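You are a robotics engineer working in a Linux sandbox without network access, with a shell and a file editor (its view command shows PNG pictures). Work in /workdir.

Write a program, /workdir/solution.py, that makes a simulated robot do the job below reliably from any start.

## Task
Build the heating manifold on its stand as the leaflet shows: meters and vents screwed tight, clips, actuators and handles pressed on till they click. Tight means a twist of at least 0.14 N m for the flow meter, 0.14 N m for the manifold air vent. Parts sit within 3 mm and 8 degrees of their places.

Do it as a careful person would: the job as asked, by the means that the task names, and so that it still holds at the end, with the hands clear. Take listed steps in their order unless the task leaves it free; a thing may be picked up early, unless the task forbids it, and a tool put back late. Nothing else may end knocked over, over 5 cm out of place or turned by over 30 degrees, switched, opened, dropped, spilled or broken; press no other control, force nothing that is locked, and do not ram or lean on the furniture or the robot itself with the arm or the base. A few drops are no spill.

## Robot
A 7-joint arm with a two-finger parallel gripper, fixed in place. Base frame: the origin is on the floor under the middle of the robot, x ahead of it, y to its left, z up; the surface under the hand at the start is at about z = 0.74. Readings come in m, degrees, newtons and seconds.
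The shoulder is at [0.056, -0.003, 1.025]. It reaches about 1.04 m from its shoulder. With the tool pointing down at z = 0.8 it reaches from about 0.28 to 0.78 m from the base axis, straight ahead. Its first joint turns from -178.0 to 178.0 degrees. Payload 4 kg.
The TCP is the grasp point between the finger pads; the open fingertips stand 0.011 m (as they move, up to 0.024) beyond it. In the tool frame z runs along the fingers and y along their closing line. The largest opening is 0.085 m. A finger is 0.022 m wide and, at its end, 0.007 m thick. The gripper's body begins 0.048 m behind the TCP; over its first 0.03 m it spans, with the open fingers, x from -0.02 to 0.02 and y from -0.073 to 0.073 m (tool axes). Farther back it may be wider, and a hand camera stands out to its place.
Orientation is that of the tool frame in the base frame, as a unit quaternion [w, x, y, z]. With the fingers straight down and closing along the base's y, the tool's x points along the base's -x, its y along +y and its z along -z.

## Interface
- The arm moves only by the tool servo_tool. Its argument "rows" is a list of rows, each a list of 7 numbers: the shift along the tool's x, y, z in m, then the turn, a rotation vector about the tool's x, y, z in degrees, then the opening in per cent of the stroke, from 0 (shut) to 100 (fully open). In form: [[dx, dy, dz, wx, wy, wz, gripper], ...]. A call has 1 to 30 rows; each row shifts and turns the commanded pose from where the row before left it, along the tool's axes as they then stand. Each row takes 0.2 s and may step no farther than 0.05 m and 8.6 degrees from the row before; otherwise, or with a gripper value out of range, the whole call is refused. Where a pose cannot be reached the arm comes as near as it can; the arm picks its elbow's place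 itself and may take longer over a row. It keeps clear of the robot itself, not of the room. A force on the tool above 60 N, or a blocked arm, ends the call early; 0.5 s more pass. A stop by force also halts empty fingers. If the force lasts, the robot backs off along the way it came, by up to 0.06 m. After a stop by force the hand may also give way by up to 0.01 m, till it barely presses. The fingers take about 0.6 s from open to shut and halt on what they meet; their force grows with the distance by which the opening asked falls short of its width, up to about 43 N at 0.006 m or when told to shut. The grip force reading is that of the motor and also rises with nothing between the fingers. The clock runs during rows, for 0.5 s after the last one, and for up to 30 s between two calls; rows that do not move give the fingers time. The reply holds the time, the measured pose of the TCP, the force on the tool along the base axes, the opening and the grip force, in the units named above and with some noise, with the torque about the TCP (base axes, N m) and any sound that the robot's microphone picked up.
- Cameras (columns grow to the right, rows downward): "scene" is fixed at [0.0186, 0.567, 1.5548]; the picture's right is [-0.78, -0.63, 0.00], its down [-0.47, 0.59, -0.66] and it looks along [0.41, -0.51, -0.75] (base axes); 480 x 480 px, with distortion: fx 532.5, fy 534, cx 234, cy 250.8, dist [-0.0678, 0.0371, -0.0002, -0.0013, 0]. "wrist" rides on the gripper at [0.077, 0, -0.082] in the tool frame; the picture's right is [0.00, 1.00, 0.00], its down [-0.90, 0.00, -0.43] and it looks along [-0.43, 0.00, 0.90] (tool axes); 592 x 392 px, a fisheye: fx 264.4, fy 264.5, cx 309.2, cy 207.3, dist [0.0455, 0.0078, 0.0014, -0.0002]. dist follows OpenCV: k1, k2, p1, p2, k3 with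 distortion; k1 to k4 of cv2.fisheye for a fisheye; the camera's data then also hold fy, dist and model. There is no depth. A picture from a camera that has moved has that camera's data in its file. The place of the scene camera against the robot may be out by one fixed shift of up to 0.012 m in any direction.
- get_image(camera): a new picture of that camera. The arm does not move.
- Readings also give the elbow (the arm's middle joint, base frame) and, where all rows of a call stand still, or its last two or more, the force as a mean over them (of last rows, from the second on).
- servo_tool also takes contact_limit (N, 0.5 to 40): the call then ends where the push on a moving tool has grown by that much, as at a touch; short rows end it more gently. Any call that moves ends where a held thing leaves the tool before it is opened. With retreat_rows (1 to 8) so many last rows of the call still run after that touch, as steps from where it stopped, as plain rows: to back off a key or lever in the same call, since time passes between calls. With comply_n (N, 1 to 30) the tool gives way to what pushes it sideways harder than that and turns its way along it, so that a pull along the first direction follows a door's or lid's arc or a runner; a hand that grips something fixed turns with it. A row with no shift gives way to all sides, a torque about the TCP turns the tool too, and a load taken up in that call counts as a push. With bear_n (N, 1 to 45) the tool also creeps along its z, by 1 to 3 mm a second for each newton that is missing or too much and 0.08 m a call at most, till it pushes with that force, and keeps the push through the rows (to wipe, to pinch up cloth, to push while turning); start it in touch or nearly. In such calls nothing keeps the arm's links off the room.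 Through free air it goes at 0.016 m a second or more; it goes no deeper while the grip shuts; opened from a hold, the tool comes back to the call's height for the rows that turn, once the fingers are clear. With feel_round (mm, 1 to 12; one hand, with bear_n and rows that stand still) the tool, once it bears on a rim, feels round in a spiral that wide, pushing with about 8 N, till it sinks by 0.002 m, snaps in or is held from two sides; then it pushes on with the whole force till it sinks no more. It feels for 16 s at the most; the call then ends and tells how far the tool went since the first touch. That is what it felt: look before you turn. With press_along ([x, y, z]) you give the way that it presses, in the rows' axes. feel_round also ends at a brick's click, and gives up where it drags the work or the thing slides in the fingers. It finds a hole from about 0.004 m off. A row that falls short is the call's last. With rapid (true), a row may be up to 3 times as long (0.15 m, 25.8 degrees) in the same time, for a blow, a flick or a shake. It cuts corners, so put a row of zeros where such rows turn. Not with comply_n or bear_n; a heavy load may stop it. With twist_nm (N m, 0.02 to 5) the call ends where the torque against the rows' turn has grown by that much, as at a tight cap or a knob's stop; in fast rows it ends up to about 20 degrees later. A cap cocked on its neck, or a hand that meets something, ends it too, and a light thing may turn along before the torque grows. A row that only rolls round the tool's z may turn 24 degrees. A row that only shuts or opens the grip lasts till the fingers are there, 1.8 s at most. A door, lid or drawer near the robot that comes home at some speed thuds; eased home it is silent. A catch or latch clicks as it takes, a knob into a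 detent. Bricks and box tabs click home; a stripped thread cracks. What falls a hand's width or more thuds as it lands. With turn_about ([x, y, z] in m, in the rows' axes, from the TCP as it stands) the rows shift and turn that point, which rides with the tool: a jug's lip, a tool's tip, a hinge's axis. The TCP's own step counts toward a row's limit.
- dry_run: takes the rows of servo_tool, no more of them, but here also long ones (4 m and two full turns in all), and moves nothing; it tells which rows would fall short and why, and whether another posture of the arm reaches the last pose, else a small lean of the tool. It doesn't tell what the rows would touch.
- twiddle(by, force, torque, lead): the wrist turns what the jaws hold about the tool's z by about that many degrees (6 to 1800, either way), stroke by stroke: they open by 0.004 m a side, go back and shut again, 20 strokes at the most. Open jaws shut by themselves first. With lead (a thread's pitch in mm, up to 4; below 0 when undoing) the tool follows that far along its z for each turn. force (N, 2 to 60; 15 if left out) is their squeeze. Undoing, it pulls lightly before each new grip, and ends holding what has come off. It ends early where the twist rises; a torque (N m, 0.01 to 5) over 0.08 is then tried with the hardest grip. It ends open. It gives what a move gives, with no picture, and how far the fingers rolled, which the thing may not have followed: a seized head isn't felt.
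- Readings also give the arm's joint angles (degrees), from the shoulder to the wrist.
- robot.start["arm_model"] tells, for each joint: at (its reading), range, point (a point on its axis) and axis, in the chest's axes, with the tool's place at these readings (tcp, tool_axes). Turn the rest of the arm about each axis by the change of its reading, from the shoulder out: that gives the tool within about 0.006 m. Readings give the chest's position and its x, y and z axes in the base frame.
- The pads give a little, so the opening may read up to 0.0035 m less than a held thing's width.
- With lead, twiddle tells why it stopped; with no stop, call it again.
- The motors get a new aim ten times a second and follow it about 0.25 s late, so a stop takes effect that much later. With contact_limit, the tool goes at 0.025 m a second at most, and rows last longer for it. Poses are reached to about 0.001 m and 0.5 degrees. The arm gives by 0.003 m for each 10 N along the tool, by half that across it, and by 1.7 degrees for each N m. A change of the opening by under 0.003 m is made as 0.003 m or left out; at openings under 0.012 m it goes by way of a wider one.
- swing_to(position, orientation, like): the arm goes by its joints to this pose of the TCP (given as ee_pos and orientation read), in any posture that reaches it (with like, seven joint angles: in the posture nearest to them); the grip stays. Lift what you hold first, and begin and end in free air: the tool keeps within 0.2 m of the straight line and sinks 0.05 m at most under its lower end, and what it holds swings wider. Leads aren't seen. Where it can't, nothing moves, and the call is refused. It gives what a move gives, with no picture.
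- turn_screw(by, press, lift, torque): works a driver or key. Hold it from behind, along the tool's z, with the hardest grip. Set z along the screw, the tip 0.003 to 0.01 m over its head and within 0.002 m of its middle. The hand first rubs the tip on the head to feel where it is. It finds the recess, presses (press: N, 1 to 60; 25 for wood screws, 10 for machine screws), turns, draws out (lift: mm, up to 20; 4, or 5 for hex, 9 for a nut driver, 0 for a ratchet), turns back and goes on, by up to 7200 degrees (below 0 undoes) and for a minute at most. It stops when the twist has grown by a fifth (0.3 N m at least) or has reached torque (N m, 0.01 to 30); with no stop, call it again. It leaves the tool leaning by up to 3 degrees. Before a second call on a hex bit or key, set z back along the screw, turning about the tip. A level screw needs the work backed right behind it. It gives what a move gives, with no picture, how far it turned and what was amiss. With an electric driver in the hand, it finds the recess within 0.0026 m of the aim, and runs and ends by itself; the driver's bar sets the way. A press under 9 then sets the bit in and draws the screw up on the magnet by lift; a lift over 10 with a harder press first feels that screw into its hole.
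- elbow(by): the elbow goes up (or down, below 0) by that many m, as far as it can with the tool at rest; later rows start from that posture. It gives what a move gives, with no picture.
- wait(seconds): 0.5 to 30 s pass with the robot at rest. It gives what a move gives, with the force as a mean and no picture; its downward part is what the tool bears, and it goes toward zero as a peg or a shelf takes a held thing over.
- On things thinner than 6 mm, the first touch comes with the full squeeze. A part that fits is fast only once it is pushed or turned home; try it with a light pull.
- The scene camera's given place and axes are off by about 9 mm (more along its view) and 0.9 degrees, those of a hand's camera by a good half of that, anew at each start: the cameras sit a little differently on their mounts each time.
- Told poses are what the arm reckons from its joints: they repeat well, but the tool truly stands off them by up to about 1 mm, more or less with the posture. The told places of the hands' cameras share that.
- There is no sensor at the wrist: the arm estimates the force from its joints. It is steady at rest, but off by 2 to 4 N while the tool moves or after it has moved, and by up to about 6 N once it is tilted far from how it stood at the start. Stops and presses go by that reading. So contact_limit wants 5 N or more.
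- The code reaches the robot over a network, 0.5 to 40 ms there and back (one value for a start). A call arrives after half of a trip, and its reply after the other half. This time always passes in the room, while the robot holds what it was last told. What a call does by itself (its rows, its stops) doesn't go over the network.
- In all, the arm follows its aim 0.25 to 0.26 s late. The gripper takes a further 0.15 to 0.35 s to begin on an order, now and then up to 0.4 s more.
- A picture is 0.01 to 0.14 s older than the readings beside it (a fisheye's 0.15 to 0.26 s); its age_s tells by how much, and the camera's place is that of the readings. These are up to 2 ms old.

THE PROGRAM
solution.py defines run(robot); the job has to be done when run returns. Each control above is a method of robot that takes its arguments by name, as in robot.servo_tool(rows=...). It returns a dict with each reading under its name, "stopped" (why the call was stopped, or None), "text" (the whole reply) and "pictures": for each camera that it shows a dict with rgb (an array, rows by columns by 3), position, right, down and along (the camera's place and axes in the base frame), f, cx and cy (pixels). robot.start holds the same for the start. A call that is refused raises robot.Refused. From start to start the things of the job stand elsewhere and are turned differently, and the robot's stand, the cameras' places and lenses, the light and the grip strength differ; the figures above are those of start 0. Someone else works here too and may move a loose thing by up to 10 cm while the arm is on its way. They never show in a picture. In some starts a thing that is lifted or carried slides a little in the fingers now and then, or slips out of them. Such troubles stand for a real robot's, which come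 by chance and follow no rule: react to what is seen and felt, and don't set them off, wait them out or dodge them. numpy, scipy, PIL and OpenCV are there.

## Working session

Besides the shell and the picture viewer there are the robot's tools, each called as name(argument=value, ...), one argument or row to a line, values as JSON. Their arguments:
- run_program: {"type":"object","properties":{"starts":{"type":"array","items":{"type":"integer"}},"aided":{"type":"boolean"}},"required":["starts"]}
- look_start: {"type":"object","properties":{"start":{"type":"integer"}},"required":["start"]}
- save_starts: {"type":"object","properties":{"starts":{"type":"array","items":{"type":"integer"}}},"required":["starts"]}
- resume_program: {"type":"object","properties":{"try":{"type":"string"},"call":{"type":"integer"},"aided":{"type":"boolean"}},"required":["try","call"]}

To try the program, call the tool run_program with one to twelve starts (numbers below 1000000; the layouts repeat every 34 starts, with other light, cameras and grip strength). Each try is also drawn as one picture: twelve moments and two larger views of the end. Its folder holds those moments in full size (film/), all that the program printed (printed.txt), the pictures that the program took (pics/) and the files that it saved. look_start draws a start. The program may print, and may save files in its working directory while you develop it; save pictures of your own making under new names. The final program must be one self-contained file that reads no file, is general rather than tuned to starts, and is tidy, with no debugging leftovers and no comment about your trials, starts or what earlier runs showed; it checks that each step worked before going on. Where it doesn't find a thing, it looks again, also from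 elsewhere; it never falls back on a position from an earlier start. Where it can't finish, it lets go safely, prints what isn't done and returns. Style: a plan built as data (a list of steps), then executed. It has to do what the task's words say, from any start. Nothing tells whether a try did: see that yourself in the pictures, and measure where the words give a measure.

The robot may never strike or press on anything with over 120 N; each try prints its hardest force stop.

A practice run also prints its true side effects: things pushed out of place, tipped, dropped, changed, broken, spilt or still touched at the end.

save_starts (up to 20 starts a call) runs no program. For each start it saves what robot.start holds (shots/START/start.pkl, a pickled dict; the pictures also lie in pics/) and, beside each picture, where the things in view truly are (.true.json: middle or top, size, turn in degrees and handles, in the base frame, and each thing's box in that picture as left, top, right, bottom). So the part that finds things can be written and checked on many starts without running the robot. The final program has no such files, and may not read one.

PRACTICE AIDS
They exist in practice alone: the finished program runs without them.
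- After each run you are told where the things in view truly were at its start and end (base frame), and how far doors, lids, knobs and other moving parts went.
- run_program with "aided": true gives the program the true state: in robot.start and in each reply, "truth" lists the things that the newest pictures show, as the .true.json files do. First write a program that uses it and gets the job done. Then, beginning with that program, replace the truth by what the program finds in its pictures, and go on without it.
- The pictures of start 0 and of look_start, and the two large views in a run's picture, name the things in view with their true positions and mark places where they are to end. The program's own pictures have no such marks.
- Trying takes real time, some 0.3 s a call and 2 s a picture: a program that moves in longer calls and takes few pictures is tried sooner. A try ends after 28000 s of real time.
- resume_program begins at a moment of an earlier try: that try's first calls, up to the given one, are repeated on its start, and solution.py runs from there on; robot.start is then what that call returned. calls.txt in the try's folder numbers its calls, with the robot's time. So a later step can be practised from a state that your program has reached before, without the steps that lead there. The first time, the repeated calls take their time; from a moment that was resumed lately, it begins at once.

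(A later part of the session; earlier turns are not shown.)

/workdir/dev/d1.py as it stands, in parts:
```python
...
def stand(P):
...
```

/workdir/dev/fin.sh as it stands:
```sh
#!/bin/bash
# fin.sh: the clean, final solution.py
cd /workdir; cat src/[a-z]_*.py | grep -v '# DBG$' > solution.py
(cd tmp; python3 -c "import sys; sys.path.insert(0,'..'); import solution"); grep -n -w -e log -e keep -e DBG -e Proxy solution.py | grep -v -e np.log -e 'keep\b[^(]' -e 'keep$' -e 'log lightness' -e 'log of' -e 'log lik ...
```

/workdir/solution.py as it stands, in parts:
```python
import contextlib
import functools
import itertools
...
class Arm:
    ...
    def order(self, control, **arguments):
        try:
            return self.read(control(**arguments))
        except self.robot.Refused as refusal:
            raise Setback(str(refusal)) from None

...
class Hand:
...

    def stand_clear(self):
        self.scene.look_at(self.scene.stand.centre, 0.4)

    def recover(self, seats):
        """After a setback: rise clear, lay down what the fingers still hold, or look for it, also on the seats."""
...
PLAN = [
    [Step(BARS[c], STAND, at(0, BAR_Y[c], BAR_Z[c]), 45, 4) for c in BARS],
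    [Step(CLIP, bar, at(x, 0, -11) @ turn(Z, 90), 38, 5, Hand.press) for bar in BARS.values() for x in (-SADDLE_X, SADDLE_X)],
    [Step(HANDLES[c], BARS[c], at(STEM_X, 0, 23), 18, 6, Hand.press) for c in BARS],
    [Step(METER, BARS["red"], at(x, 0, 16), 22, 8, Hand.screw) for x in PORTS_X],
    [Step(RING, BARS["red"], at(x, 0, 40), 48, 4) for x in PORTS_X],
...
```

```bash
cd /workdir && grep -v '# DBG$' src/f_find.py; cat dev/proxy.py
```

```text
# ---------------------------------------------------------------- finding things by their colours

GONE, SURE, PLAIN = 0.2, 0.42, 0.7


def tones(rgb, bare):
    """Chroma and log lightness of each pixel against the bench around it; a mask tells where the bench may be bare."""
    small = cv2.resize(rgb, None, fx=0.25, fy=0.25, interpolation=cv2.INTER_AREA)
    light = np.log(small.mean(-1) + 6)
    bare = bare[2::4, 2::4]
    plain = bare if bare.sum() > 200 else small.mean(-1) > 25
    grey = np.median(small[plain], 0)
    for limit in (0.06, 0.03):
        tint = np.linalg.norm(chroma(small * grey.mean() / grey), axis=-1)
        plain = plain & (tint <= max(limit, np.percentile(tint[plain], 20)))
        grey = np.median(small[plain], 0)
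    v, u = (np.indices(light.shape) - np.reshape(light.shape, (2, 1, 1)) / 2) / len(light)
    terms, level = np.stack([u * 0 + 1, u, v, u * u, u * v, v * v], -1), np.log(grey.mean() + 6)
    for spread in (0.25, 0.2, 0.15):
        A = (terms * (plain * np.exp(-0.5 * ((light - level) / spread) ** 2))[..., None]).reshape(-1, 6).T
        level = terms @ np.linalg.solve(A @ terms.reshape(-1, 6) + np.diag([1e-6] + [5] * 5), A @ light.ravel())
    for spread in (0.12, 0.1):
        weight = bare * (tint < 0.03) * np.exp(-0.5 * ((light - level) / spread) ** 2)
        total, mass = (cv2.GaussianBlur(a, (0, 0), 7) for a in (weight * (light - level), weight))
        level = level + total / (mass + 0.1)
    level = cv2.resize(np.float32(level), rgb.shape[1::-1])
    rgb = cv2.GaussianBlur(rgb, (0, 0), 0.6)
    balanced, glare = rgb * (grey.mean() / grey), 0.25 * ramp(rgb.mean(-1), 205, 250)
    balanced += ramp(rgb, 232, 250) * (balanced.max(-1, keepdims=True) - balanced)
    return chroma(balanced * (110 / np.exp(level))[..., None]), np.log(balanced.mean(-1) + 6) - level + glare


def likenesses(colour, light):
    """Each pixel's number in a palette, and the log likelihood of each entry of the palette for each material.

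    Vague is as good as the best material, the floor nearly as good as the best dull one."""
    steps = np.array([0.003, 0.003, 0.05])
    cells = np.round(np.dstack([colour, light]) / steps).reshape(-1, 3)
    _, first, numbers = np.unique(cells @ (1e6, 1e3, 1), return_index=True, return_inverse=True)
    palette, found = cells[first] * steps, []
    for a, b, lightness, *spread in MATERIAL_LOOKS[:VAGUE]:
        along, off = unit((a, b)) if abs(a) > 0.1 else unit((1, 0.5)), palette - (a, b, lightness)
        d2 = ((np.c_[off[:, :2] @ along, off[:, :2] @ (-along[1], along[0]), off[:, 2]] / spread) ** 2).sum(1)
        found.append(np.log((1 + d2 / 5) ** -4 / np.prod(spread) + 8))
    found[0] = np.logaddexp(found[0], found[MATERIAL_INDEX["shade"]] - 1)
    found += [np.max(found, 0), np.max(found[:MATERIAL_INDEX["brass"]], 0) - 1]
    return numbers.astype(np.min_scalar_type(len(palette))), np.float32(found)


def grain(colour, light):
    """How plainly an edge runs through each pixel, as a complex number whose angle is twice that of the edge."""
    layers = np.float32(np.dstack([light, colour * 3]))
    slope = (cv2.Sobel(layers, -1, 0, 1) - 1j * cv2.Sobel(layers, -1, 1, 0)) / 8
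    doubled = (slope ** 2).sum(-1) / ((np.abs(slope) ** 2).sum(-1) + 0.06 ** 2)
    doubled = np.dstack([doubled.real, doubled.imag])
    return np.int8(60 * (cv2.GaussianBlur(doubled, (0, 0), 0.6) + cv2.GaussianBlur(doubled, (0, 0), 2.5))).reshape(-1, 2)


class Study:
    """A view, with the likeness of each pixel to each material and with what the known things account for."""

    def __init__(self, view, bodies, stand=None):
        rows, columns = view.rgb.shape[:2]
        pixels = np.stack(np.meshgrid(np.arange(0.5, columns, 2), np.arange(0.5, rows, 2)), -1).reshape(-1, 2)
        self.view, self.rays, self.usable = view, np.float32(view.rays(pixels)), view.shows(pixels)
        self.layers, self.reach = {}, None
        self.bench = np.float32(BENCH - view.eye[2]) / self.rays[:, 2].clip(None, -0.2)
        self.on_bench = self.rays[:, 2] < -0.2
        if stand is not None:
            self.on_bench &= BENCH_TOP.outside(apply(inverse(stand), view.eye + self.rays * self.bench[:, None])) < 0
        looks = tones(np.float32(view.rgb), self.picture(self.usable & (self.render(bodies)[1] == 0)))
        (self.entry, self.likeness), self.grain = likenesses(*looks), grain(*looks)

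    def picture(self, values):
        """A picture of full size from one value per ray."""
        return values.reshape(len(self.view.rgb) // 2, -1).repeat(2, 0).repeat(2, 1)

    def render(self, bodies):
        """The depth and the material that the bodies, the hand and the bench give to each ray."""
        depth, material = self.bench.copy(), np.where(self.on_bench, 0, FLOOR)
        for shape, T in hiding(bodies)(self.view):
            if (shape, T.tobytes()) not in self.layers:
                d, m, _, which = first_hits(self.view, self.rays, [(shape, T)])
                k = np.nonzero(which == 0)[0]
                self.layers[shape, T.tobytes()] = np.int32(k), np.float32(d[k]), np.uint8(m[k])
            k, d, m = self.layers[shape, T.tobytes()]
            nearer = d < depth[k]
            depth[k[nearer]], material[k[nearer]] = d[nearer], m[nearer]
        return depth, material

    def expecting(self, bodies):
        """This study, with the bodies as the known things."""
        depth, material = self.render(bodies)
        reach = (depth + 6 * MM) ** 2 * self.usable
        if not np.array_equal(reach, self.reach):
            self.reach, self.known = reach, np.zeros(len(self.entry), np.float32)
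            for m in np.unique(material):
                there = cv2.dilate(self.picture(np.uint8(material == m)), np.ones((3, 3))).ravel()
                np.maximum(self.known, self.likeness[m].take(self.entry) * there, out=self.known)
        return self

    def locate(self, points):
        """The pixel of each point, exactly and by its number, and whether nothing known hides the point."""
        (rows, columns, _), pixels, to = self.view.rgb.shape, self.view.project(points), points - np.float32(self.view.eye)
        x, y = (np.int32(pixels[..., k] + 0.5).clip(0, size - 1) for k, size in enumerate((columns, rows)))
        return pixels, y * columns + x, np.einsum("...k,...k", to, to) < self.reach.take(y // 2 * (columns // 2) + x // 2)

    def like(self, material, numbers):
        return self.likeness.take(np.int32(material) * self.likeness.shape[1] + self.entry.take(numbers))

    def grain_at(self, numbers):
        return (self.grain.take(numbers, 0) / np.float32(60)).view(np.complex64)[..., 0]

    def gain(self, points, material):
        """How much better than the known things a material at each point accounts for its pixel, and if it shows."""
        _, numbers, shown = self.locate(points)
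        return (self.like(material, numbers) - self.known.take(numbers)).clip(-3, 3) * shown, shown

    def edges_along(self, points, directions):
        pixels, numbers, shown = self.locate(points)
        way = (self.view.project(points + directions * MM) - pixels) @ [1, 1j]
        return (self.grain_at(numbers) * way.conj() ** 2).real / (np.abs(way) ** 2 + 0.02) * shown

    def clarity(self, points):
        """How well points are seen from here: 1 at an easy distance and angle, falling to 0."""
        to = self.view.eye - points
        distance = np.linalg.norm(to, axis=-1)
        return np.minimum(0.35 / distance, 1) ** 2 * ramp(to[..., 2] / distance, 0.25, 0.6) * self.locate(points)[2]


def evidence(shape, poses, studies):
    """For each pose, the gain summed over all that shows of the shape, and the share of the shape that shows."""
    points, normals, material = shape.facets
    R = np.float32(poses[:, :3, :3])
    placed = points @ R.swapaxes(1, 2) + np.float32(poses[:, None, :3, 3])
    total, seen = np.zeros(len(poses)), np.zeros(len(poses))
    for study in studies:
        toward = np.float32(unit(study.view.eye - placed.mean(1)))
        facing = np.maximum(np.einsum("nk,nkj->nj", toward, R) @ normals.T, 0)
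        gain, shown = study.gain(placed, material)
        total, seen = total + (gain * facing).sum(1), seen + (shown * facing).sum(1)
    return total, seen


def edge_evidence(shape, poses, studies):
    """For each pose, how well the pictures' edges run along those of the shape."""
    points, directions, sides, sharp = shape.ridges
    R, origins, total = np.float32(poses[:, :3, :3]), np.float32(poses[:, :3, 3]), 0
    for study in studies:
        toward = np.einsum("nk,nkj->nj", np.float32(study.view.eye) - origins, R) - np.float32(shape.centre)
        one, other = toward @ sides[:, 0].T > 0, toward @ sides[:, 1].T > 0
        drawn = (one != other) + np.float32(0.4) * (one & other & sharp)
        n, k = np.nonzero(drawn)
        turned = [np.einsum("nij,nj->ni", R[n], a[k]) for a in (points, directions)]
        total = total + np.bincount(n, study.edges_along(turned[0] + origins[n], turned[1]) * drawn[n, k], len(R)) / drawn.sum(1).mean()
    return total


def clearest(studies, shape, centre, most):
    probes = centre + np.array([(0, 0, 1), (1, 0, 0.5), (-1, 0, 0.5), (0, 1, 0.5), (0, -1, 0.5)]) * min(shape.radius, 0.1) * [0.6, 0.6, 0.3]
    clarity = np.array([study.clarity(probes).mean() for study in studies])
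    return [studies[i] for i in np.argsort(-clarity)[:most] if clarity[i] > 0.2 * clarity.max()]


def likely_places(kind, studies, grid):
    """Points of a grid on the bench at which the kind's colours show and are not accounted for, the likeliest first."""
    shape = kind.shape
    points = np.float32(grid + Z * apply(kind.resting(kind.rests[0], (0, 0, 0)), shape.facets[0])[:, 2].mean())
    materials, total, mass = [MATERIAL_INDEX[name] for name in kind.colours], 0, 0.3
    for study in studies:
        clarity, numbers = study.clarity(points)[..., None], study.locate(points)[1][..., None]
        own = study.like(materials, numbers)
        plain = ramp(own - study.like(VAGUE, numbers), -1.5, -0.5) * ramp(own - study.known.take(numbers), 0.3, 2)
        total, mass = total + clarity * plain * (0.1 + np.abs(study.grain_at(numbers))), mass + clarity
    cell = np.linalg.norm(grid[0, 1] - grid[0, 0])
    heat = np.atleast_3d(cv2.GaussianBlur(np.float32(total / mass), (0, 0), shape.radius / 2.5 / cell)).prod(-1) ** (1 / len(materials))
    while heat.max() > 0.004:
        place = grid[np.unravel_index(heat.argmax(), heat.shape)]
        yield place
        heat[np.linalg.norm(grid - place, axis=-1) < min(shape.radius * 1.2, 0.07)] = 0


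def dropped(shape, poses, ground):
    """The poses, let down or lifted till the shape rests on the ground."""
    points = shape.skin(max(6, round(shape.radius / 8 / MM))) @ poses[:, :3, :3].swapaxes(1, 2) + poses[:, None, :3, 3]
    poses = poses.copy()
    poses[:, 2, 3] -= (points[..., 2] - ground.under(points)).min(1)
    return poses


def search(kind, place, studies, ground):
    """The pose near a place that best fits the colours and edges in the pictures."""
    rng, shape = np.random.default_rng(0), kind.shape
    extent = np.maximum(np.ptp(shape.corners, axis=0) / 2, max(0.015, shape.radius / 4))

    def shaken(poses, count, way, yaw, tilt):
        poses = poses.repeat(count, 0)
        keep = (np.arange(len(poses)) % count > 0)[:, None]
        R = Rotation.from_rotvec(keep * rng.normal(0, (tilt, tilt, yaw), (len(poses), 3)), degrees=True).as_matrix()
        centres = np.einsum("nij,nj->ni", poses[:, :3, :3], shape.centre + keep * rng.normal(0, way * extent, (len(poses), 3)))
        centres += poses[:, :3, 3]
        poses[:, :3, :3] = R @ poses[:, :3, :3]
        poses[:, :3, 3] = centres - poses[:, :3, :3] @ shape.centre
        return dropped(shape, poses, ground)

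    starts = np.array([kind.resting(rest, place, yaw) for rest in kind.rests for yaw in range(0, 360, 15)])
    samples, spread, edge_weight = (4000, 0.6, 10) if kind is CLIP else (2000, 0.45, 3)     # a clip is thin, and like a shadow
    count = samples // len(starts)
    poses = shaken(starts, count, spread, 5, 0)
    for keep, scale in ((24, 1), (16, 0.7), (10, 0.5), (6, 0.3), (3, 0.15), (1, 0)):
        score = (evidence(shape, poses, studies)[0] + edge_weight * edge_evidence(shape, poses, studies)).reshape(-1, count)
        best = np.argsort(-score.max(1))[:keep]
        poses, count = poses[best * count + score[best].argmax(1)], 400 // keep
        if scale:
            poses = shaken(poses, count, 0.22 * scale, 8 * scale, 4 * scale * bool(kind.grips))
    return poses[0]


def hiding(bodies):
    """What may hide a thing in a view: the given bodies and the hand."""
    return lambda view: [*bodies, *((shape, view.tool) for shape in hand_in_view(round(view.width / MM)))]


def respun(kind, T, like):
    """The same pose of a round part, but named so that it is not spun against another."""
    return T @ turn(Z, heading(T[:3, :3].T @ like[:3, 0])) if kind.spins > 2 else T


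def judged(kind, T, studies):
    """A thing in that pose, with how well colours and edges bear it out (about 1 if they do) and how much of it shows."""
    (colours,), (seen,) = evidence(kind.shape, T[None], studies)
    colours, edges = colours / (seen + 0.25), np.max(edge_evidence(kind.shape, T[None], studies), initial=0) / (seen + 0.25)
    if "black" in kind.colours:             # black in the light looks like a shadow, but for its sharp edges
        colours, edges = colours + 1.5, min(edges, 0.85) ** 3
    if kind in (METER, VENT) and T[2, 2] > 0.98:            # upright, they turn their sides from the light
        colours += 0.7
    if kind is ACTUATOR:                    # white in the shade looks like the bench
        colours += 0.8 * ramp(seen, 0.6, 0.95) * ramp(edges, 0.15, 0.5)
    return Thing(kind, T, float(max(colours, 0) * edges / kind.plain), float(seen))


def at_rest(kind, T):
    """The nearest pose in which a thing rests on the bare bench, and how far off that is (about 1: as far as a fit errs)."""
    T = levelled(kind, T)
    rest = min(kind.rests, key=lambda rest: angle(T[2, :3], rest[2, :3]))
    lift = apply(T, kind.shape.corners)[:, 2].min() - BENCH
    level = kind.resting(rest, np.r_[apply(T, kind.shape.centre)[:2], BENCH], heading(T[:3, :3] @ rest[0, :3]))
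    return level, max(lift / (2.5 * MM), angle(T[2, :3], rest[2, :3]) / (3 if kind is METER else 5))


def refined(kind, T, studies, bodies):
    """The thing near a pose, fitted to the edges in the clearest of the studies."""
    near = clearest(studies, kind.shape, apply(T, kind.shape.centre), 5)
    views, others, level, off, support = [study.view for study in near], hiding(bodies), T, 0, 0
    if kind.grips and len(near) > 1:
        free, support = fit(kind.shape, T, views, (3, 3, 1.5, 2, 2, 5), others)
        T = respun(kind, free, T)
        level, off = at_rest(kind, T) if kind in SMALL_PARTS else (T, np.inf)
    if near and off < 3:
        steps = (4, 8) if kind is CLIP else (4,) if len(near) == 1 and kind in SMALL_PARTS else ()
        offsets = [0 * X] + [way * step * MM for way in (X, -X, Y, -Y) for step in steps]
        fits = [fit(kind.shape, pose(offset) @ level, views, (3, 3, 0, 0, 0, 5), others, (6, 3) if level is T else (5, 3))
                for offset in offsets]
        best = max(fits, key=lambda result: result[1] + 0.03 * (result is fits[0]))
        if off < 1 or best[1] > 0.9 * support:
            T = respun(kind, best[0], level)
    return judged(kind, T, near)


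def either_way(kind, T, studies, bodies):
    """As refined; but a bar looks much the same end for end, in the other colour and, when lying, on its other side."""
    thing = refined(kind, T, studies, bodies)
    near = clearest(studies, kind.shape, thing.centre, 5)
    if kind not in BARS.values() or len(near) < 2:
        return thing
    if kind is not max(BARS.values(), key=lambda bar: evidence(bar.shape, thing.T[None], near)[0][0]):
        return Thing(kind, T, 0, thing.seen)
    if thing.T[2, 2] < 0.8:
        thing = max(thing, refined(kind, thing.T @ UPSIDE_DOWN, studies, bodies), key=lambda bar: bar.sure)
    return max(thing, refined(kind, thing.T @ turn(Z, 180), studies, bodies), key=lambda bar: fit(
        BAR_ENDS, bar.T, [study.view for study in near], (0.5,) * 6, hiding([*bodies, bar.body]), (3,))[1])


def find(kind, count, studies, grid, ground, bodies, sockets=(), possible=lambda place: True):
    """What may be things of a kind that the known bodies do not account for, the surest first; also those in sockets."""
    studies = [study.expecting(bodies) for study in studies]
    found = [refined(kind, T, studies, bodies) for T in sockets]
    places = filter(possible, likely_places(kind, studies, grid) if studies else ())
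    for tried, place in enumerate(itertools.islice(places, count + 10)):
        good = [thing for thing in found if thing.sure > SURE]
        if len(good) >= count and tried > count + 1:
            break
        near = clearest(studies, kind.shape, place, 3)
        if near and not any(kind.shape.outside(apply(inverse(thing.T), place + Z * 0.01)) < 0.012 for thing in good):
            new = either_way(kind, search(kind, place, near, ground), studies, bodies)
            if not any(new.sure <= thing.sure and overlap(new, thing) for thing in found):
                found = [thing for thing in found if not overlap(new, thing)] + [new]
    return sorted(found, key=lambda thing: -thing.sure)


def overlap(one, other):
    inside = other.kind.shape.outside(apply(inverse(other.T) @ one.T, one.kind.shape.facets[0])) < 2 * MM
    return inside.mean() > 0.2 or np.linalg.norm(one.centre - other.centre) < 0.012

import pickle
STD=('time_s','ee_pos','orientation','contact_force','moment','gripper_width','gripper_force','joint angles','elbow','chest position','chest axes','mean force',"joints allow a turn about the tool's z of",'stops so far','truth')
LOG=open('log.txt','w')
import time
T0=time.time()
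def log(*a): print(*a,*(['wall %d cpu %d'%(time.time()-T0,time.process_time())] if str(a[0]) in('DONE','LEAF','CALIB') else []),file=LOG,flush=True)
KEEP=open('keep.pkl','wb'); NPIC=[0]
def keep(*a): pickle.dump((NPIC[0]-1,)+a,KEEP); KEEP.flush()
class Proxy:
    def __init__(s,robot): s.r=robot; s.start=robot.start; s.Refused=robot.Refused; s.n=0; s.last=robot.start; s.D=[]; s.f=open('pics.pkl','wb')
    def __getattr__(s,name):
        def call(**kw):
            import sys
            f=sys._getframe(1); names=[]
            while f and len(names)<5:
                if f.f_code.co_name not in ('rows','call','<lambda>','<genexpr>'): names.append(f.f_code.co_name)
                f=f.f_back
            who='<'.join(n for n in names[:3])
            try: r=getattr(s.r,name)(**kw)
            except s.Refused as e: log('REFUSED',name,who,e,s.last['joint angles'],s.last['ee_pos'],{k:np.round(v,3).tolist() for k,v in kw.items() if k!='rows'}); raise
            s.n+=1
            if name=='get_image':
                pickle.dump(dict(tag=who,pic=r['pictures'][kw['camera']],p=np.array(s.last['ee_pos']),w=s.last['gripper_width'],n=s.n,truth=r.get('truth')),s.f); s.f.flush(); s.D.append(0); NPIC[0]+=1
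                log(s.n,'PIC',len(s.D)-1,who); return r
            s.last=r
            ex=[l for l in r['text'].split('\n') if l.split(':')[0] not in STD]
            if name!='wait' or ex: log(s.n,name[:5],who,r['time_s'],np.round(np.array(r['ee_pos'])*1000,1),'F',r['contact_force'],*(['q',np.int32(np.round(r['joint angles'])).tolist()] if name=='swing_to' else []),'w',r['gripper_width'],r['gripper_force'],*['%s=%s'%x for x in kw.items() if x[0] in('bear_n','feel_round','by')],*[e.replace('the force on the tool changed by as much as was asked','TOUCH').split('; the commanded pose now')[0][:330] for e in ex])
            return r
        return call

RESUME=('',-1)
def resumed(job):
    if not RESUME[0]: return False
    import glob
    f=open(sorted(glob.glob('/workdir/runs/'+RESUME[0]+'*'))[0]+'/keep.pkl','rb')
    while True:
        rec=pickle.load(f)
        if rec[1]=='scene' and len(rec[4])==RESUME[1]: break
    kinds=[STAND,LEAFLET_ROOM,*BARS.values(),*FITTINGS,*SMALL_PARTS]; sc=job.scene; sc.unknown=[]; sc.mount=rec[3]
    sc.things=[Thing(min([k for k in kinds if k.name==n],key=lambda k:abs(k.shape.radius-r)),T,loose=l) for n,r,T,l in rec[2]]; sc.stand=sc.things[0]; sc.unknown=[(BEYOND_BENCH,sc.stand.T)]
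    job.done={STEPS[i]:sc.things[j] for i,j in rec[4].items()}; job.arm.robot.n=rec[5]
    return True

_build=Job.build
def build(job):
    if resumed(job):
        job.scene.survey=lambda:None
    _build(job)
Job.build=build
```

```bash
cd /workdir && cat dev/lq.sh; grep -n -B14 -A12 "does not click" runs/044_start110/log.txt | grep -v -e ' PIC ' | cut -c1-230 | head -60; echo ......; grep -e SETBACK -e MOVE -e DONE -e PUSH -e ASIDE -e '  set' -e '  press' -e SLID -e '  grip' -e '  touch' runs/044_start110/log.txt | sed -n 1,60p | cut -c1-200
```

```text
#!/bin/bash
# short log: lq.sh [runprefix] [extra grep -v args]
R=$(ls -d /workdir/runs/${1}* | head -1); shift
grep -v -e " swing " -e " servo " -e " wait " -e "PIC" -e "recheck [^*]*$" -e "^  room " -e " twidd " "$@" $R/log.txt | cut -c1-170
1027-911 servo order<move<settle 1477.0 [670.2  11.8 927.1] F [-0.1, 1.1, 1.7] w 0.0 32.2
1028-912 servo order<move<settle 1477.9 [670.9  12.5 927.2] F [0.2, 1.3, 1.1] w 0.0 31.6
1029-913 servo order<move<settle 1478.8 [670.9  12.4 927.3] F [0.1, 1.2, 1.1] w 0.0 31.9
1030-914 servo order<move<lower 1481.2 [671.   11.6 912.5] F [-0.4, 2.3, 2.1] w 0.0 31.9 stopped in row 9: TOUCH
1031-  touch saddle clip [ 0.4 -0.6  0.1]
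1032-915 servo order<hold<bear_down 1483.3 [671.6  11.7 912.2] F [-4.6, 1.9, 15.0] w 0.0 32.4 bear_n=15
1033-916 servo order<hold<bear_down 1485.4 [671.8  11.7 912.1] F [-4.6, 1.9, 21.3] w 0.0 31.8 bear_n=21
1034-917 servo order<hold<bear_down 1487.5 [671.8  11.7 912.1] F [-6.4, 1.9, 26.7] w 0.0 32.2 bear_n=27
1035-918 servo order<hold<bear_down 1489.7 [671.7  11.7 911.9] F [-9.7, 2.5, 32.5] w 0.0 32.8 bear_n=33
1036-919 servo order<hold<bear_down 1491.8 [671.7  11.7 911.9] F [-12.2, 1.0, 39.3] w 0.0 31.0 bear_n=39
1037-920 servo order<hold<bear_down 1493.9 [671.7  11.7 911.8] F [-15.5, 1.7, 45.1] w 0.0 31.1 bear_n=45
1038-  press saddle clip [ 1.1 -0.5 -0.6] [-15.5   1.7  45.1] 
1039-921 servo order<move<rise 1495.4 [671.3  11.3 939.9] F [-1.2, 1.0, -0.8] w 0.0 32.0
1040-922 servo order<move<rise 1496.8 [671.6  11.9 971.8] F [-0.3, -1.2, 1.2] w 0.0 32.3
1041:SETBACK the saddle clip does not click 
1042-923 swing swing<travel<look_at 1497.8 [671.1  51.6 977.3] F [-0.6, 0.0, 1.1] q [5, 46, 1, 50, -1, 84, -94] w 0.0 32.9
1044-926 swing swing<travel<look_at 1501.3 [637.2  90.2 945.9] F [0.3, 0.8, 1.3] q [26, 53, 1, 53, 32, 91, -59] w 0.0 32.4
1046-  recheck saddle clip * 1.32 1.69 [-0.7 -0.  -0.6]
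1047-MOVE saddle clip True NONE
1048-929 servo order<hold<jaws 1503.7 [636.8  90.1 945.3] F [-0.3, 0.2, 0.8] w 0.0 32.2
1049-930 swing swing<travel<bear_down 1506.0 [646.6  48.7 951. ] F [-0.2, 1.3, -1.7] q [13, 49, 0, 52, 16, 88, -28] w 0.0 32.2
1050-931 swing swing<travel<bear_down 1508.2 [669.6  11.9 936.4] F [0.6, -0.2, -0.3] q [1, 46, -1, 57, 0, 77, 0] w 0.0 31.9
1051-932 servo order<move<settle 1509.3 [669.8  11.9 926.3] F [0.7, -0.3, 1.2] w 0.0 32.0
1052-933 servo order<move<settle 1510.2 [669.8  11.9 926.5] F [0.6, -0.3, 1.2] w 0.0 32.1
1053-934 servo order<move<settle 1511.2 [669.6  12.  927.4] F [0.5, -0.2, 1.0] w 0.0 32.5
......
PUSH flow meter [718. 174. 754.] 0.064 [17. 10. -0.] 11 [0. 0. 0.]
ASIDE lock ring [676. 237. 747.] [ 545. -180.  740.]
  set lock ring True [-0.1  0.  -0.1] [2.5 0.1 2.9] 
ASIDE saddle clip [543. -56. 748.] [ 529. -251.  748.]
  set saddle clip True [ 0.7 -0.1  0.2] [1.9 0.9 2.1] 
ASIDE flow meter [731. 171. 754.] [ 465. -308.  755.]
  set flow meter True [ 0.  -0.4 -0. ] [-0.5  1.2  0.9] 
MOVE return bar True cost 0.4 lean 0 0 w 32 [435. -88. 782.] 0 [580. 100. 807.]
  set return bar True [ 0.3  0.3 -0.7] [ 1.1 -0.5 -5.4] 
DONE return bar 0 resume 246 wall 579 cpu 85
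MOVE flow bar True cost 0.4 lean 0 0 w 32 [435. 292. 783.] 0 [670. 100. 862.]
  set flow bar True [ 1.3  0.1 -0.2] [-0.1  0.6 -4.9] 
DONE flow bar 1 resume 286 wall 638 cpu 94
MOVE saddle clip False cost 2.7 lean 5 5 w 51 [508. 116. 748.] 89 [ 561. -371.  748.]
  set saddle clip True [ 0.4 -0.1  0.2] [ 0.1 -1.   2.6] 
MOVE saddle clip False cost 2.9 lean 39 50 w 51 [ 545. -380.  748.] 89 [ 545. -380.  740.]
SETBACK the held thing left the tool; the commanded pose is now the measured one 
MOVE saddle clip False cost 9.6 lean 34 55 w 51 [526. 392. 748.] 89 [585. 340. 740.]
SETBACK the fingers did not close well on the saddle clip 
MOVE saddle clip False cost 2.1 lean 25 25 w 51 [777. 386. 748.] 89 [560. 331. 748.]
  set saddle clip True [ 0.1 -0.6  0. ] [1.2 0.9 2.8] 
MOVE saddle clip False cost 4.3 lean 39 50 w 51 [545. 340. 748.] 89 [505. 340. 740.]
  set saddle clip True [0.  0.3 0. ] [ 0.8 -1.9  1.3] 
MOVE saddle clip True cost 3.2 lean 0 0 w 51 [505. 341. 758.] 0 [580. 189. 796.]
  set saddle clip True [-0.1 -0.8  1.5] [ 0.3 -0.5  1.7] 
  touch saddle clip [ 0.3 -0.1 -0.1]
  press saddle clip [ 0.  -0.1 -1.1] [-3.3 -2.2 14.2] heard: snap
DONE saddle clip 2 resume 534 wall 985 cpu 123
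MOVE saddle clip False cost 0.7 lean 0 0 w 51 [ 545. -260.  748.] 89 [ 536. -244.  748.]
  set saddle clip True [ 0.9 -0.3 -0. ] [0.4 0.7 0.2] heard: snap
MOVE saddle clip False cost 6.8 lean 34 55 w 51 [ 546. -260.  748.] 89 [ 545. -260.  740.]
  inhand saddle clip 59 0.44 SLID 0.5 [-2.2 -0.  -0.5] 1.0
  set saddle clip True [-0.   0.4 -0.8] [0.2 0.  2.1] heard: snap
MOVE saddle clip True cost 3.2 lean 0 0 w 51 [ 545. -260.  758.] 0 [580.  13. 796.]
  set saddle clip True [-0.1 -0.6  1.8] [0.6 1.6 2.3] 
  touch saddle clip [-0.3 -0.  -0.2]
  press saddle clip [-0.1 -0.2 -1.4] [-9.5  0.5 31.6] heard: snap
DONE saddle clip 3 resume 663 wall 1141 cpu 129
MOVE saddle clip False cost 2.0 lean 5 5 w 51 [476. 448. 748.] 89 [520. 331. 748.]
  set saddle clip True [ 0.7 -0.4  0.1] [0.4 0.4 2.1] heard: snap
MOVE saddle clip False cost 4.4 lean 34 55 w 51 [505. 340. 748.] 89 [505. 340. 740.]
  set saddle clip True [ 0.5 -0.1 -0.2] [-0.5 -0.2  2. ] heard: snap
MOVE saddle clip True cost 1.3 lean 0 0 w 51 [504. 340. 758.] 0 [670. 188. 851.]
  set saddle clip True [-0.1  0.2  1.5] [1.1 0.2 2.1] 
  touch saddle clip [ 0.4 -0.4  0.1]
  press saddle clip [ 0.2 -0.4 -1.3] [-2.6  0.  15.3] heard: snap
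DONE saddle clip 4 resume 788 wall 1286 cpu 135
MOVE saddle clip False cost 1.4 lean 0 0 w 10 [ 494. -374.  748.] 89 [ 505. -278.  748.]
  set saddle clip True [ 0.1 -0.8  0.2] [ 0.5 -0.9  0.9] heard: snap
MOVE saddle clip False cost 2.9 lean 34 55 w 51 [ 505. -261.  748.] 89 [ 545. -300.  740.]
  set saddle clip True [ 0.3 -0.2 -0.4] [-1.2  0.2  2.2] heard: snap
MOVE saddle clip True cost 1.3 lean 0 0 w 51 [ 544. -299.  758.] 0 [671.  12. 851.]
  set saddle clip True [-0.5  0.1  1.4] [-1.3 -0.3  2. ] 
  touch saddle clip [ 0.4 -0.6  0.1]
  press saddle clip [ 1.1 -0.5 -0.6] [-15.5   1.7  45.1] 
SETBACK the saddle clip does not click 
MOVE saddle clip True NONE
  touch saddle clip [ 0.5 -0.1  0.5]
  press saddle clip [ 0.2  0.3 -0.8] [-11.3  -0.2  33. ] heard: snap
DONE saddle clip 5 resume 945 wall 1469 cpu 142
```

```bash
cd /workdir && grep -e SETBACK -e MOVE -e DONE -e PUSH -e ASIDE -e '  set' -e '  press' -e SLID -e '  grip' -e '  touch' runs/044_start129/log.txt | sed -n 1,75p | cut -c1-170
```

```text
ASIDE actuator [632. 268. 760.] [626. 145. 740.]
  set actuator True [0.8 0.2 0.5] [-0.7  0.   0.7] 
ASIDE blue handle [561. 208. 748.] [677. -16. 748.]
  set blue handle True [ 0.4 -0.1 -0.2] [2.6 0.2 1.4] 
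PUSH red handle [722. 341. 748.] 0 [-19.  -5.   0.] 23 [0. 0. 0.]
PUSH red handle [704. 337. 748.] 0 [ -5. -19.   0.] 11 [0. 0. 0.]
ASIDE red handle [698. 326. 748.] [267. 461. 748.]
  set red handle True [ 0.   0.6 -0.1] [ 0.5 -1.4  2.7] 
MOVE return bar True cost 0.3 lean 0 0 w 32 [511. 104. 783.] 0 [481. 339. 807.]
SETBACK the held thing left the tool; the commanded pose is now the measured one 
MOVE return bar False cost 5.0 lean 13 39 w 24 [501. 340. 823.] 53 [ 95. 568. 780.]
  set return bar True [-0.7  0.   1.4] [-2.3  0.6 -3.1] 
MOVE return bar True cost 0.3 lean 0 0 w 32 [ 88. 568. 777.] 0 [481. 339. 807.]
  set return bar True [ 0.3 -0.   0.3] [-0.3 -1.6 -4.1] 
DONE return bar 0 resume 352 wall 737 cpu 116
MOVE flow bar True cost 0.4 lean 0 0 w 32 [243. 372. 783.] 0 [544. 403. 862.]
  set flow bar True [ 0.2  0.2 -0.5] [ 0.9  0.2 -5.6] 
DONE flow bar 1 resume 388 wall 792 cpu 125
MOVE saddle clip False cost 4.5 lean 34 55 w 51 [392. 230. 748.] 89 [116. 541. 740.]
  inhand saddle clip 278 0.1 SLID 0.55 [ 0.6 -0.   1.2] -1.9
  set saddle clip True [0.3 0.6 2. ] [-0.2 -0.3  4.2] 
MOVE saddle clip True cost 3.1 lean 0 0 w 51 [117. 540. 758.] 0 [419. 401. 796.]
  grip saddle clip 0.42 0.6 0.5
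  set saddle clip True [-0.6  0.6  1.7] [-1.9  0.7  1.2] 
  touch saddle clip [ 0.2 -0.1  0.1]
  press saddle clip [-0.  -0.  -1.3] [-3.8 -4.9 15. ] heard: snap
DONE saddle clip 2 resume 485 wall 921 cpu 134
MOVE saddle clip False cost 2.1 lean 5 5 w 51 [724. 183. 748.] 89 [728. 173. 748.]
  set saddle clip True [0.9 0.1 0.1] [0.8 0.5 0.7] heard: snap
MOVE saddle clip False cost 6.7 lean 34 55 w 51 [711. 173. 748.] 89 [654.  60. 740.]
  set saddle clip True [ 0.3  0.2 -0.6] [-0.7 -0.5  0.7] heard: snap
MOVE saddle clip True cost 3.2 lean 0 0 w 51 [654.  60. 758.] 0 [543. 276. 796.]
  set saddle clip True [-0.3  0.5  1.6] [ 0.8 -1.2  1.7] 
  touch saddle clip [0.2 0.4 0. ]
  press saddle clip [ 0.5  0.7 -1.7] [-10.2  -6.3  34.6] heard: snap
DONE saddle clip 3 resume 595 wall 1071 cpu 140
MOVE saddle clip False cost 3.5 lean 34 55 w 51 [ 77. 480. 748.] 89 [116. 541. 740.]
  set saddle clip True [-0.  -0.1 -0.1] [-0.3 -0.5  1.9] heard: snap
MOVE saddle clip True cost 1.2 lean 0 0 w 51 [117. 540. 758.] 0 [482. 466. 851.]
  set saddle clip True [ 0.4 -0.3  1.9] [0.5 0.5 2.8] 
  touch saddle clip [-0.4  0.  -0.3]
  press saddle clip [ 0.1  0.2 -1.7] [-10.3  -9.6  38.9] heard: snap
DONE saddle clip 4 resume 683 wall 1180 cpu 144
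MOVE saddle clip False cost 3.3 lean 34 55 w 51 [ 92. 642. 748.] 89 [116. 541. 740.]
  set saddle clip True [-0.1  0.2  0. ] [-2.1 -0.2  2.2] heard: snap
MOVE saddle clip True cost 1.3 lean 0 0 w 51 [116. 540. 758.] 0 [606. 341. 851.]
  set saddle clip True [ 0.3 -0.5  1.5] [ 0.3 -1.6  1.5] 
  touch saddle clip [ 0.4  0.5 -0.1]
  press saddle clip [ 1.2  1.2 -0.8] [-12.7  -8.9  44.3] 
SETBACK the saddle clip does not click 
MOVE saddle clip True NONE
  touch saddle clip [ 0.3 -0.3  0.3]
  press saddle clip [-0.  -0.4 -1.2] [-8.3 -6.3 33.5] heard: snap
DONE saddle clip 5 resume 779 wall 1313 cpu 149
MOVE blue handle False cost 1.0 lean 5 5 w 50 [682. -24. 748.] 89 [654.  14. 748.]
  set blue handle True [ 0.3  0.4 -0. ] [-0.1 -1.9  1.7] heard: snap
MOVE blue handle False cost 2.7 lean 49 40 w 50 [654.   4. 748.] 89 [654.   3. 740.]
  set blue handle True [ 0.3 -0.  18. ] [-0.3  0.3  0.2] heard: snap
SETBACK something is in the way on the bench 
  inhand blue handle 228 0.05 SLID 0.14 [-1.3  0.  -1.2] -0.5
  set blue handle True [ 0.4 -0.1 19.6] [-0.9 -1.2 -0.5] heard: snap
  set blue handle True [ 0.5 -0.1 -0.8] [-3.1 -1.4  0.7] heard: snap
MOVE blue handle False cost 3.0 lean 49 40 w 50 [653.  20. 748.] 89 [682. -25. 740.]
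  set blue handle True [0.3 0.3 0.1] [-0.3 -0.2  2.8] heard: snap
MOVE blue handle True cost 0.4 lean 0 0 w 50 [683. -24. 750.] 0 [389. 433. 830.]
  inhand blue handle 252 0.37 SLID 0.62 [0.3 0.  0.7] -0.8
  set blue handle True [0.4 0.4 2.1] [ 1.1 -0.4  1.6] 
  touch blue handle [ 0.2 -0.6 -0.8]
  press blue handle [ 0.  -0.4 -2.2] [-3.1 -4.5 21.1] heard: snap
DONE blue handle 6 resume 952 wall 1501 cpu 157
MOVE red handle False cost 1.0 lean 0 0 w 50 [258. 456. 748.] 89 [122. 550. 748.]
  set red handle True [-0.1 -0.2 -0.2] [ 0.2 -0.3  2.1] heard: snap
MOVE red handle False cost 3.2 lean 44 45 w 50 [117. 540. 748.] 89 [116. 541. 740.]
  inhand red handle 186 0.46 SLID 0.67 [0.8 0.  0.9] -7.5
  set red handle True [ 0.5 -0.1  1.3] [-0.4  0.4  2.2] heard: snap
```

```bash
cd /workdir && cat > tmp/e.py <<'EOF'
from dev.ed import *
sub('a_geom','import contextlib\n','''"""Builds the heating manifold on its stand.

The stand and the parts are found by fitting their shapes to the pictures of the hand's camera. PLAN lists what is mounted
where, in the leaflet's order. Each step is checked by touch, sound or sight, and is tried anew after a setback.
"""
import contextlib
''')
sub('h_hand','''    def stand_clear(self):
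''','''    def stand_clear(self):
        if self.load:
            self.recover([])
''')
EOF
./py -m tmp.e && dev/fin.sh && head -12 solution.py && tail -16 solution.py && python3 -m pyflakes solution.py 2>&1 | head; cp solution.py solution_v8.py; df -h /workdir | tail -1; free -m | head -2
```

```text
2377 solution.py
"""Builds the heating manifold on its stand.

The stand and the parts are found by fitting their shapes to the pictures of the hand's camera. PLAN lists what is mounted
where, in the leaflet's order. Each step is checked by touch, sound or sight, and is tried anew after a setback.
"""
import contextlib
import functools
import itertools
from dataclasses import dataclass

import cv2
import numpy as np
            self.attempt(self.mount, step)
            if popped := self.arm.popped:
                self.attempt(self.check_clips)
            if popped or step in PLAN[0] and any(other is not step for other in self.done):
                self.attempt(self.check_bars)


def run(robot):
    job = Job(robot)
    try:
        job.build()
        job.hand.stand_clear()
    except TROUBLES as setback:
        print("Given up:", setback)
    left = [step.kind.name for step in STEPS if step not in job.done or step in job.adrift()]
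    print("Not done: " + ", ".join(left) if left else "The manifold is built.")
python3.13: No module named pyflakes
/dev/vda        252G   20G   62G  25% /
               total        used        free      shared  buff/cache   available
Mem:            3987         406        3450          13         393        3580
```

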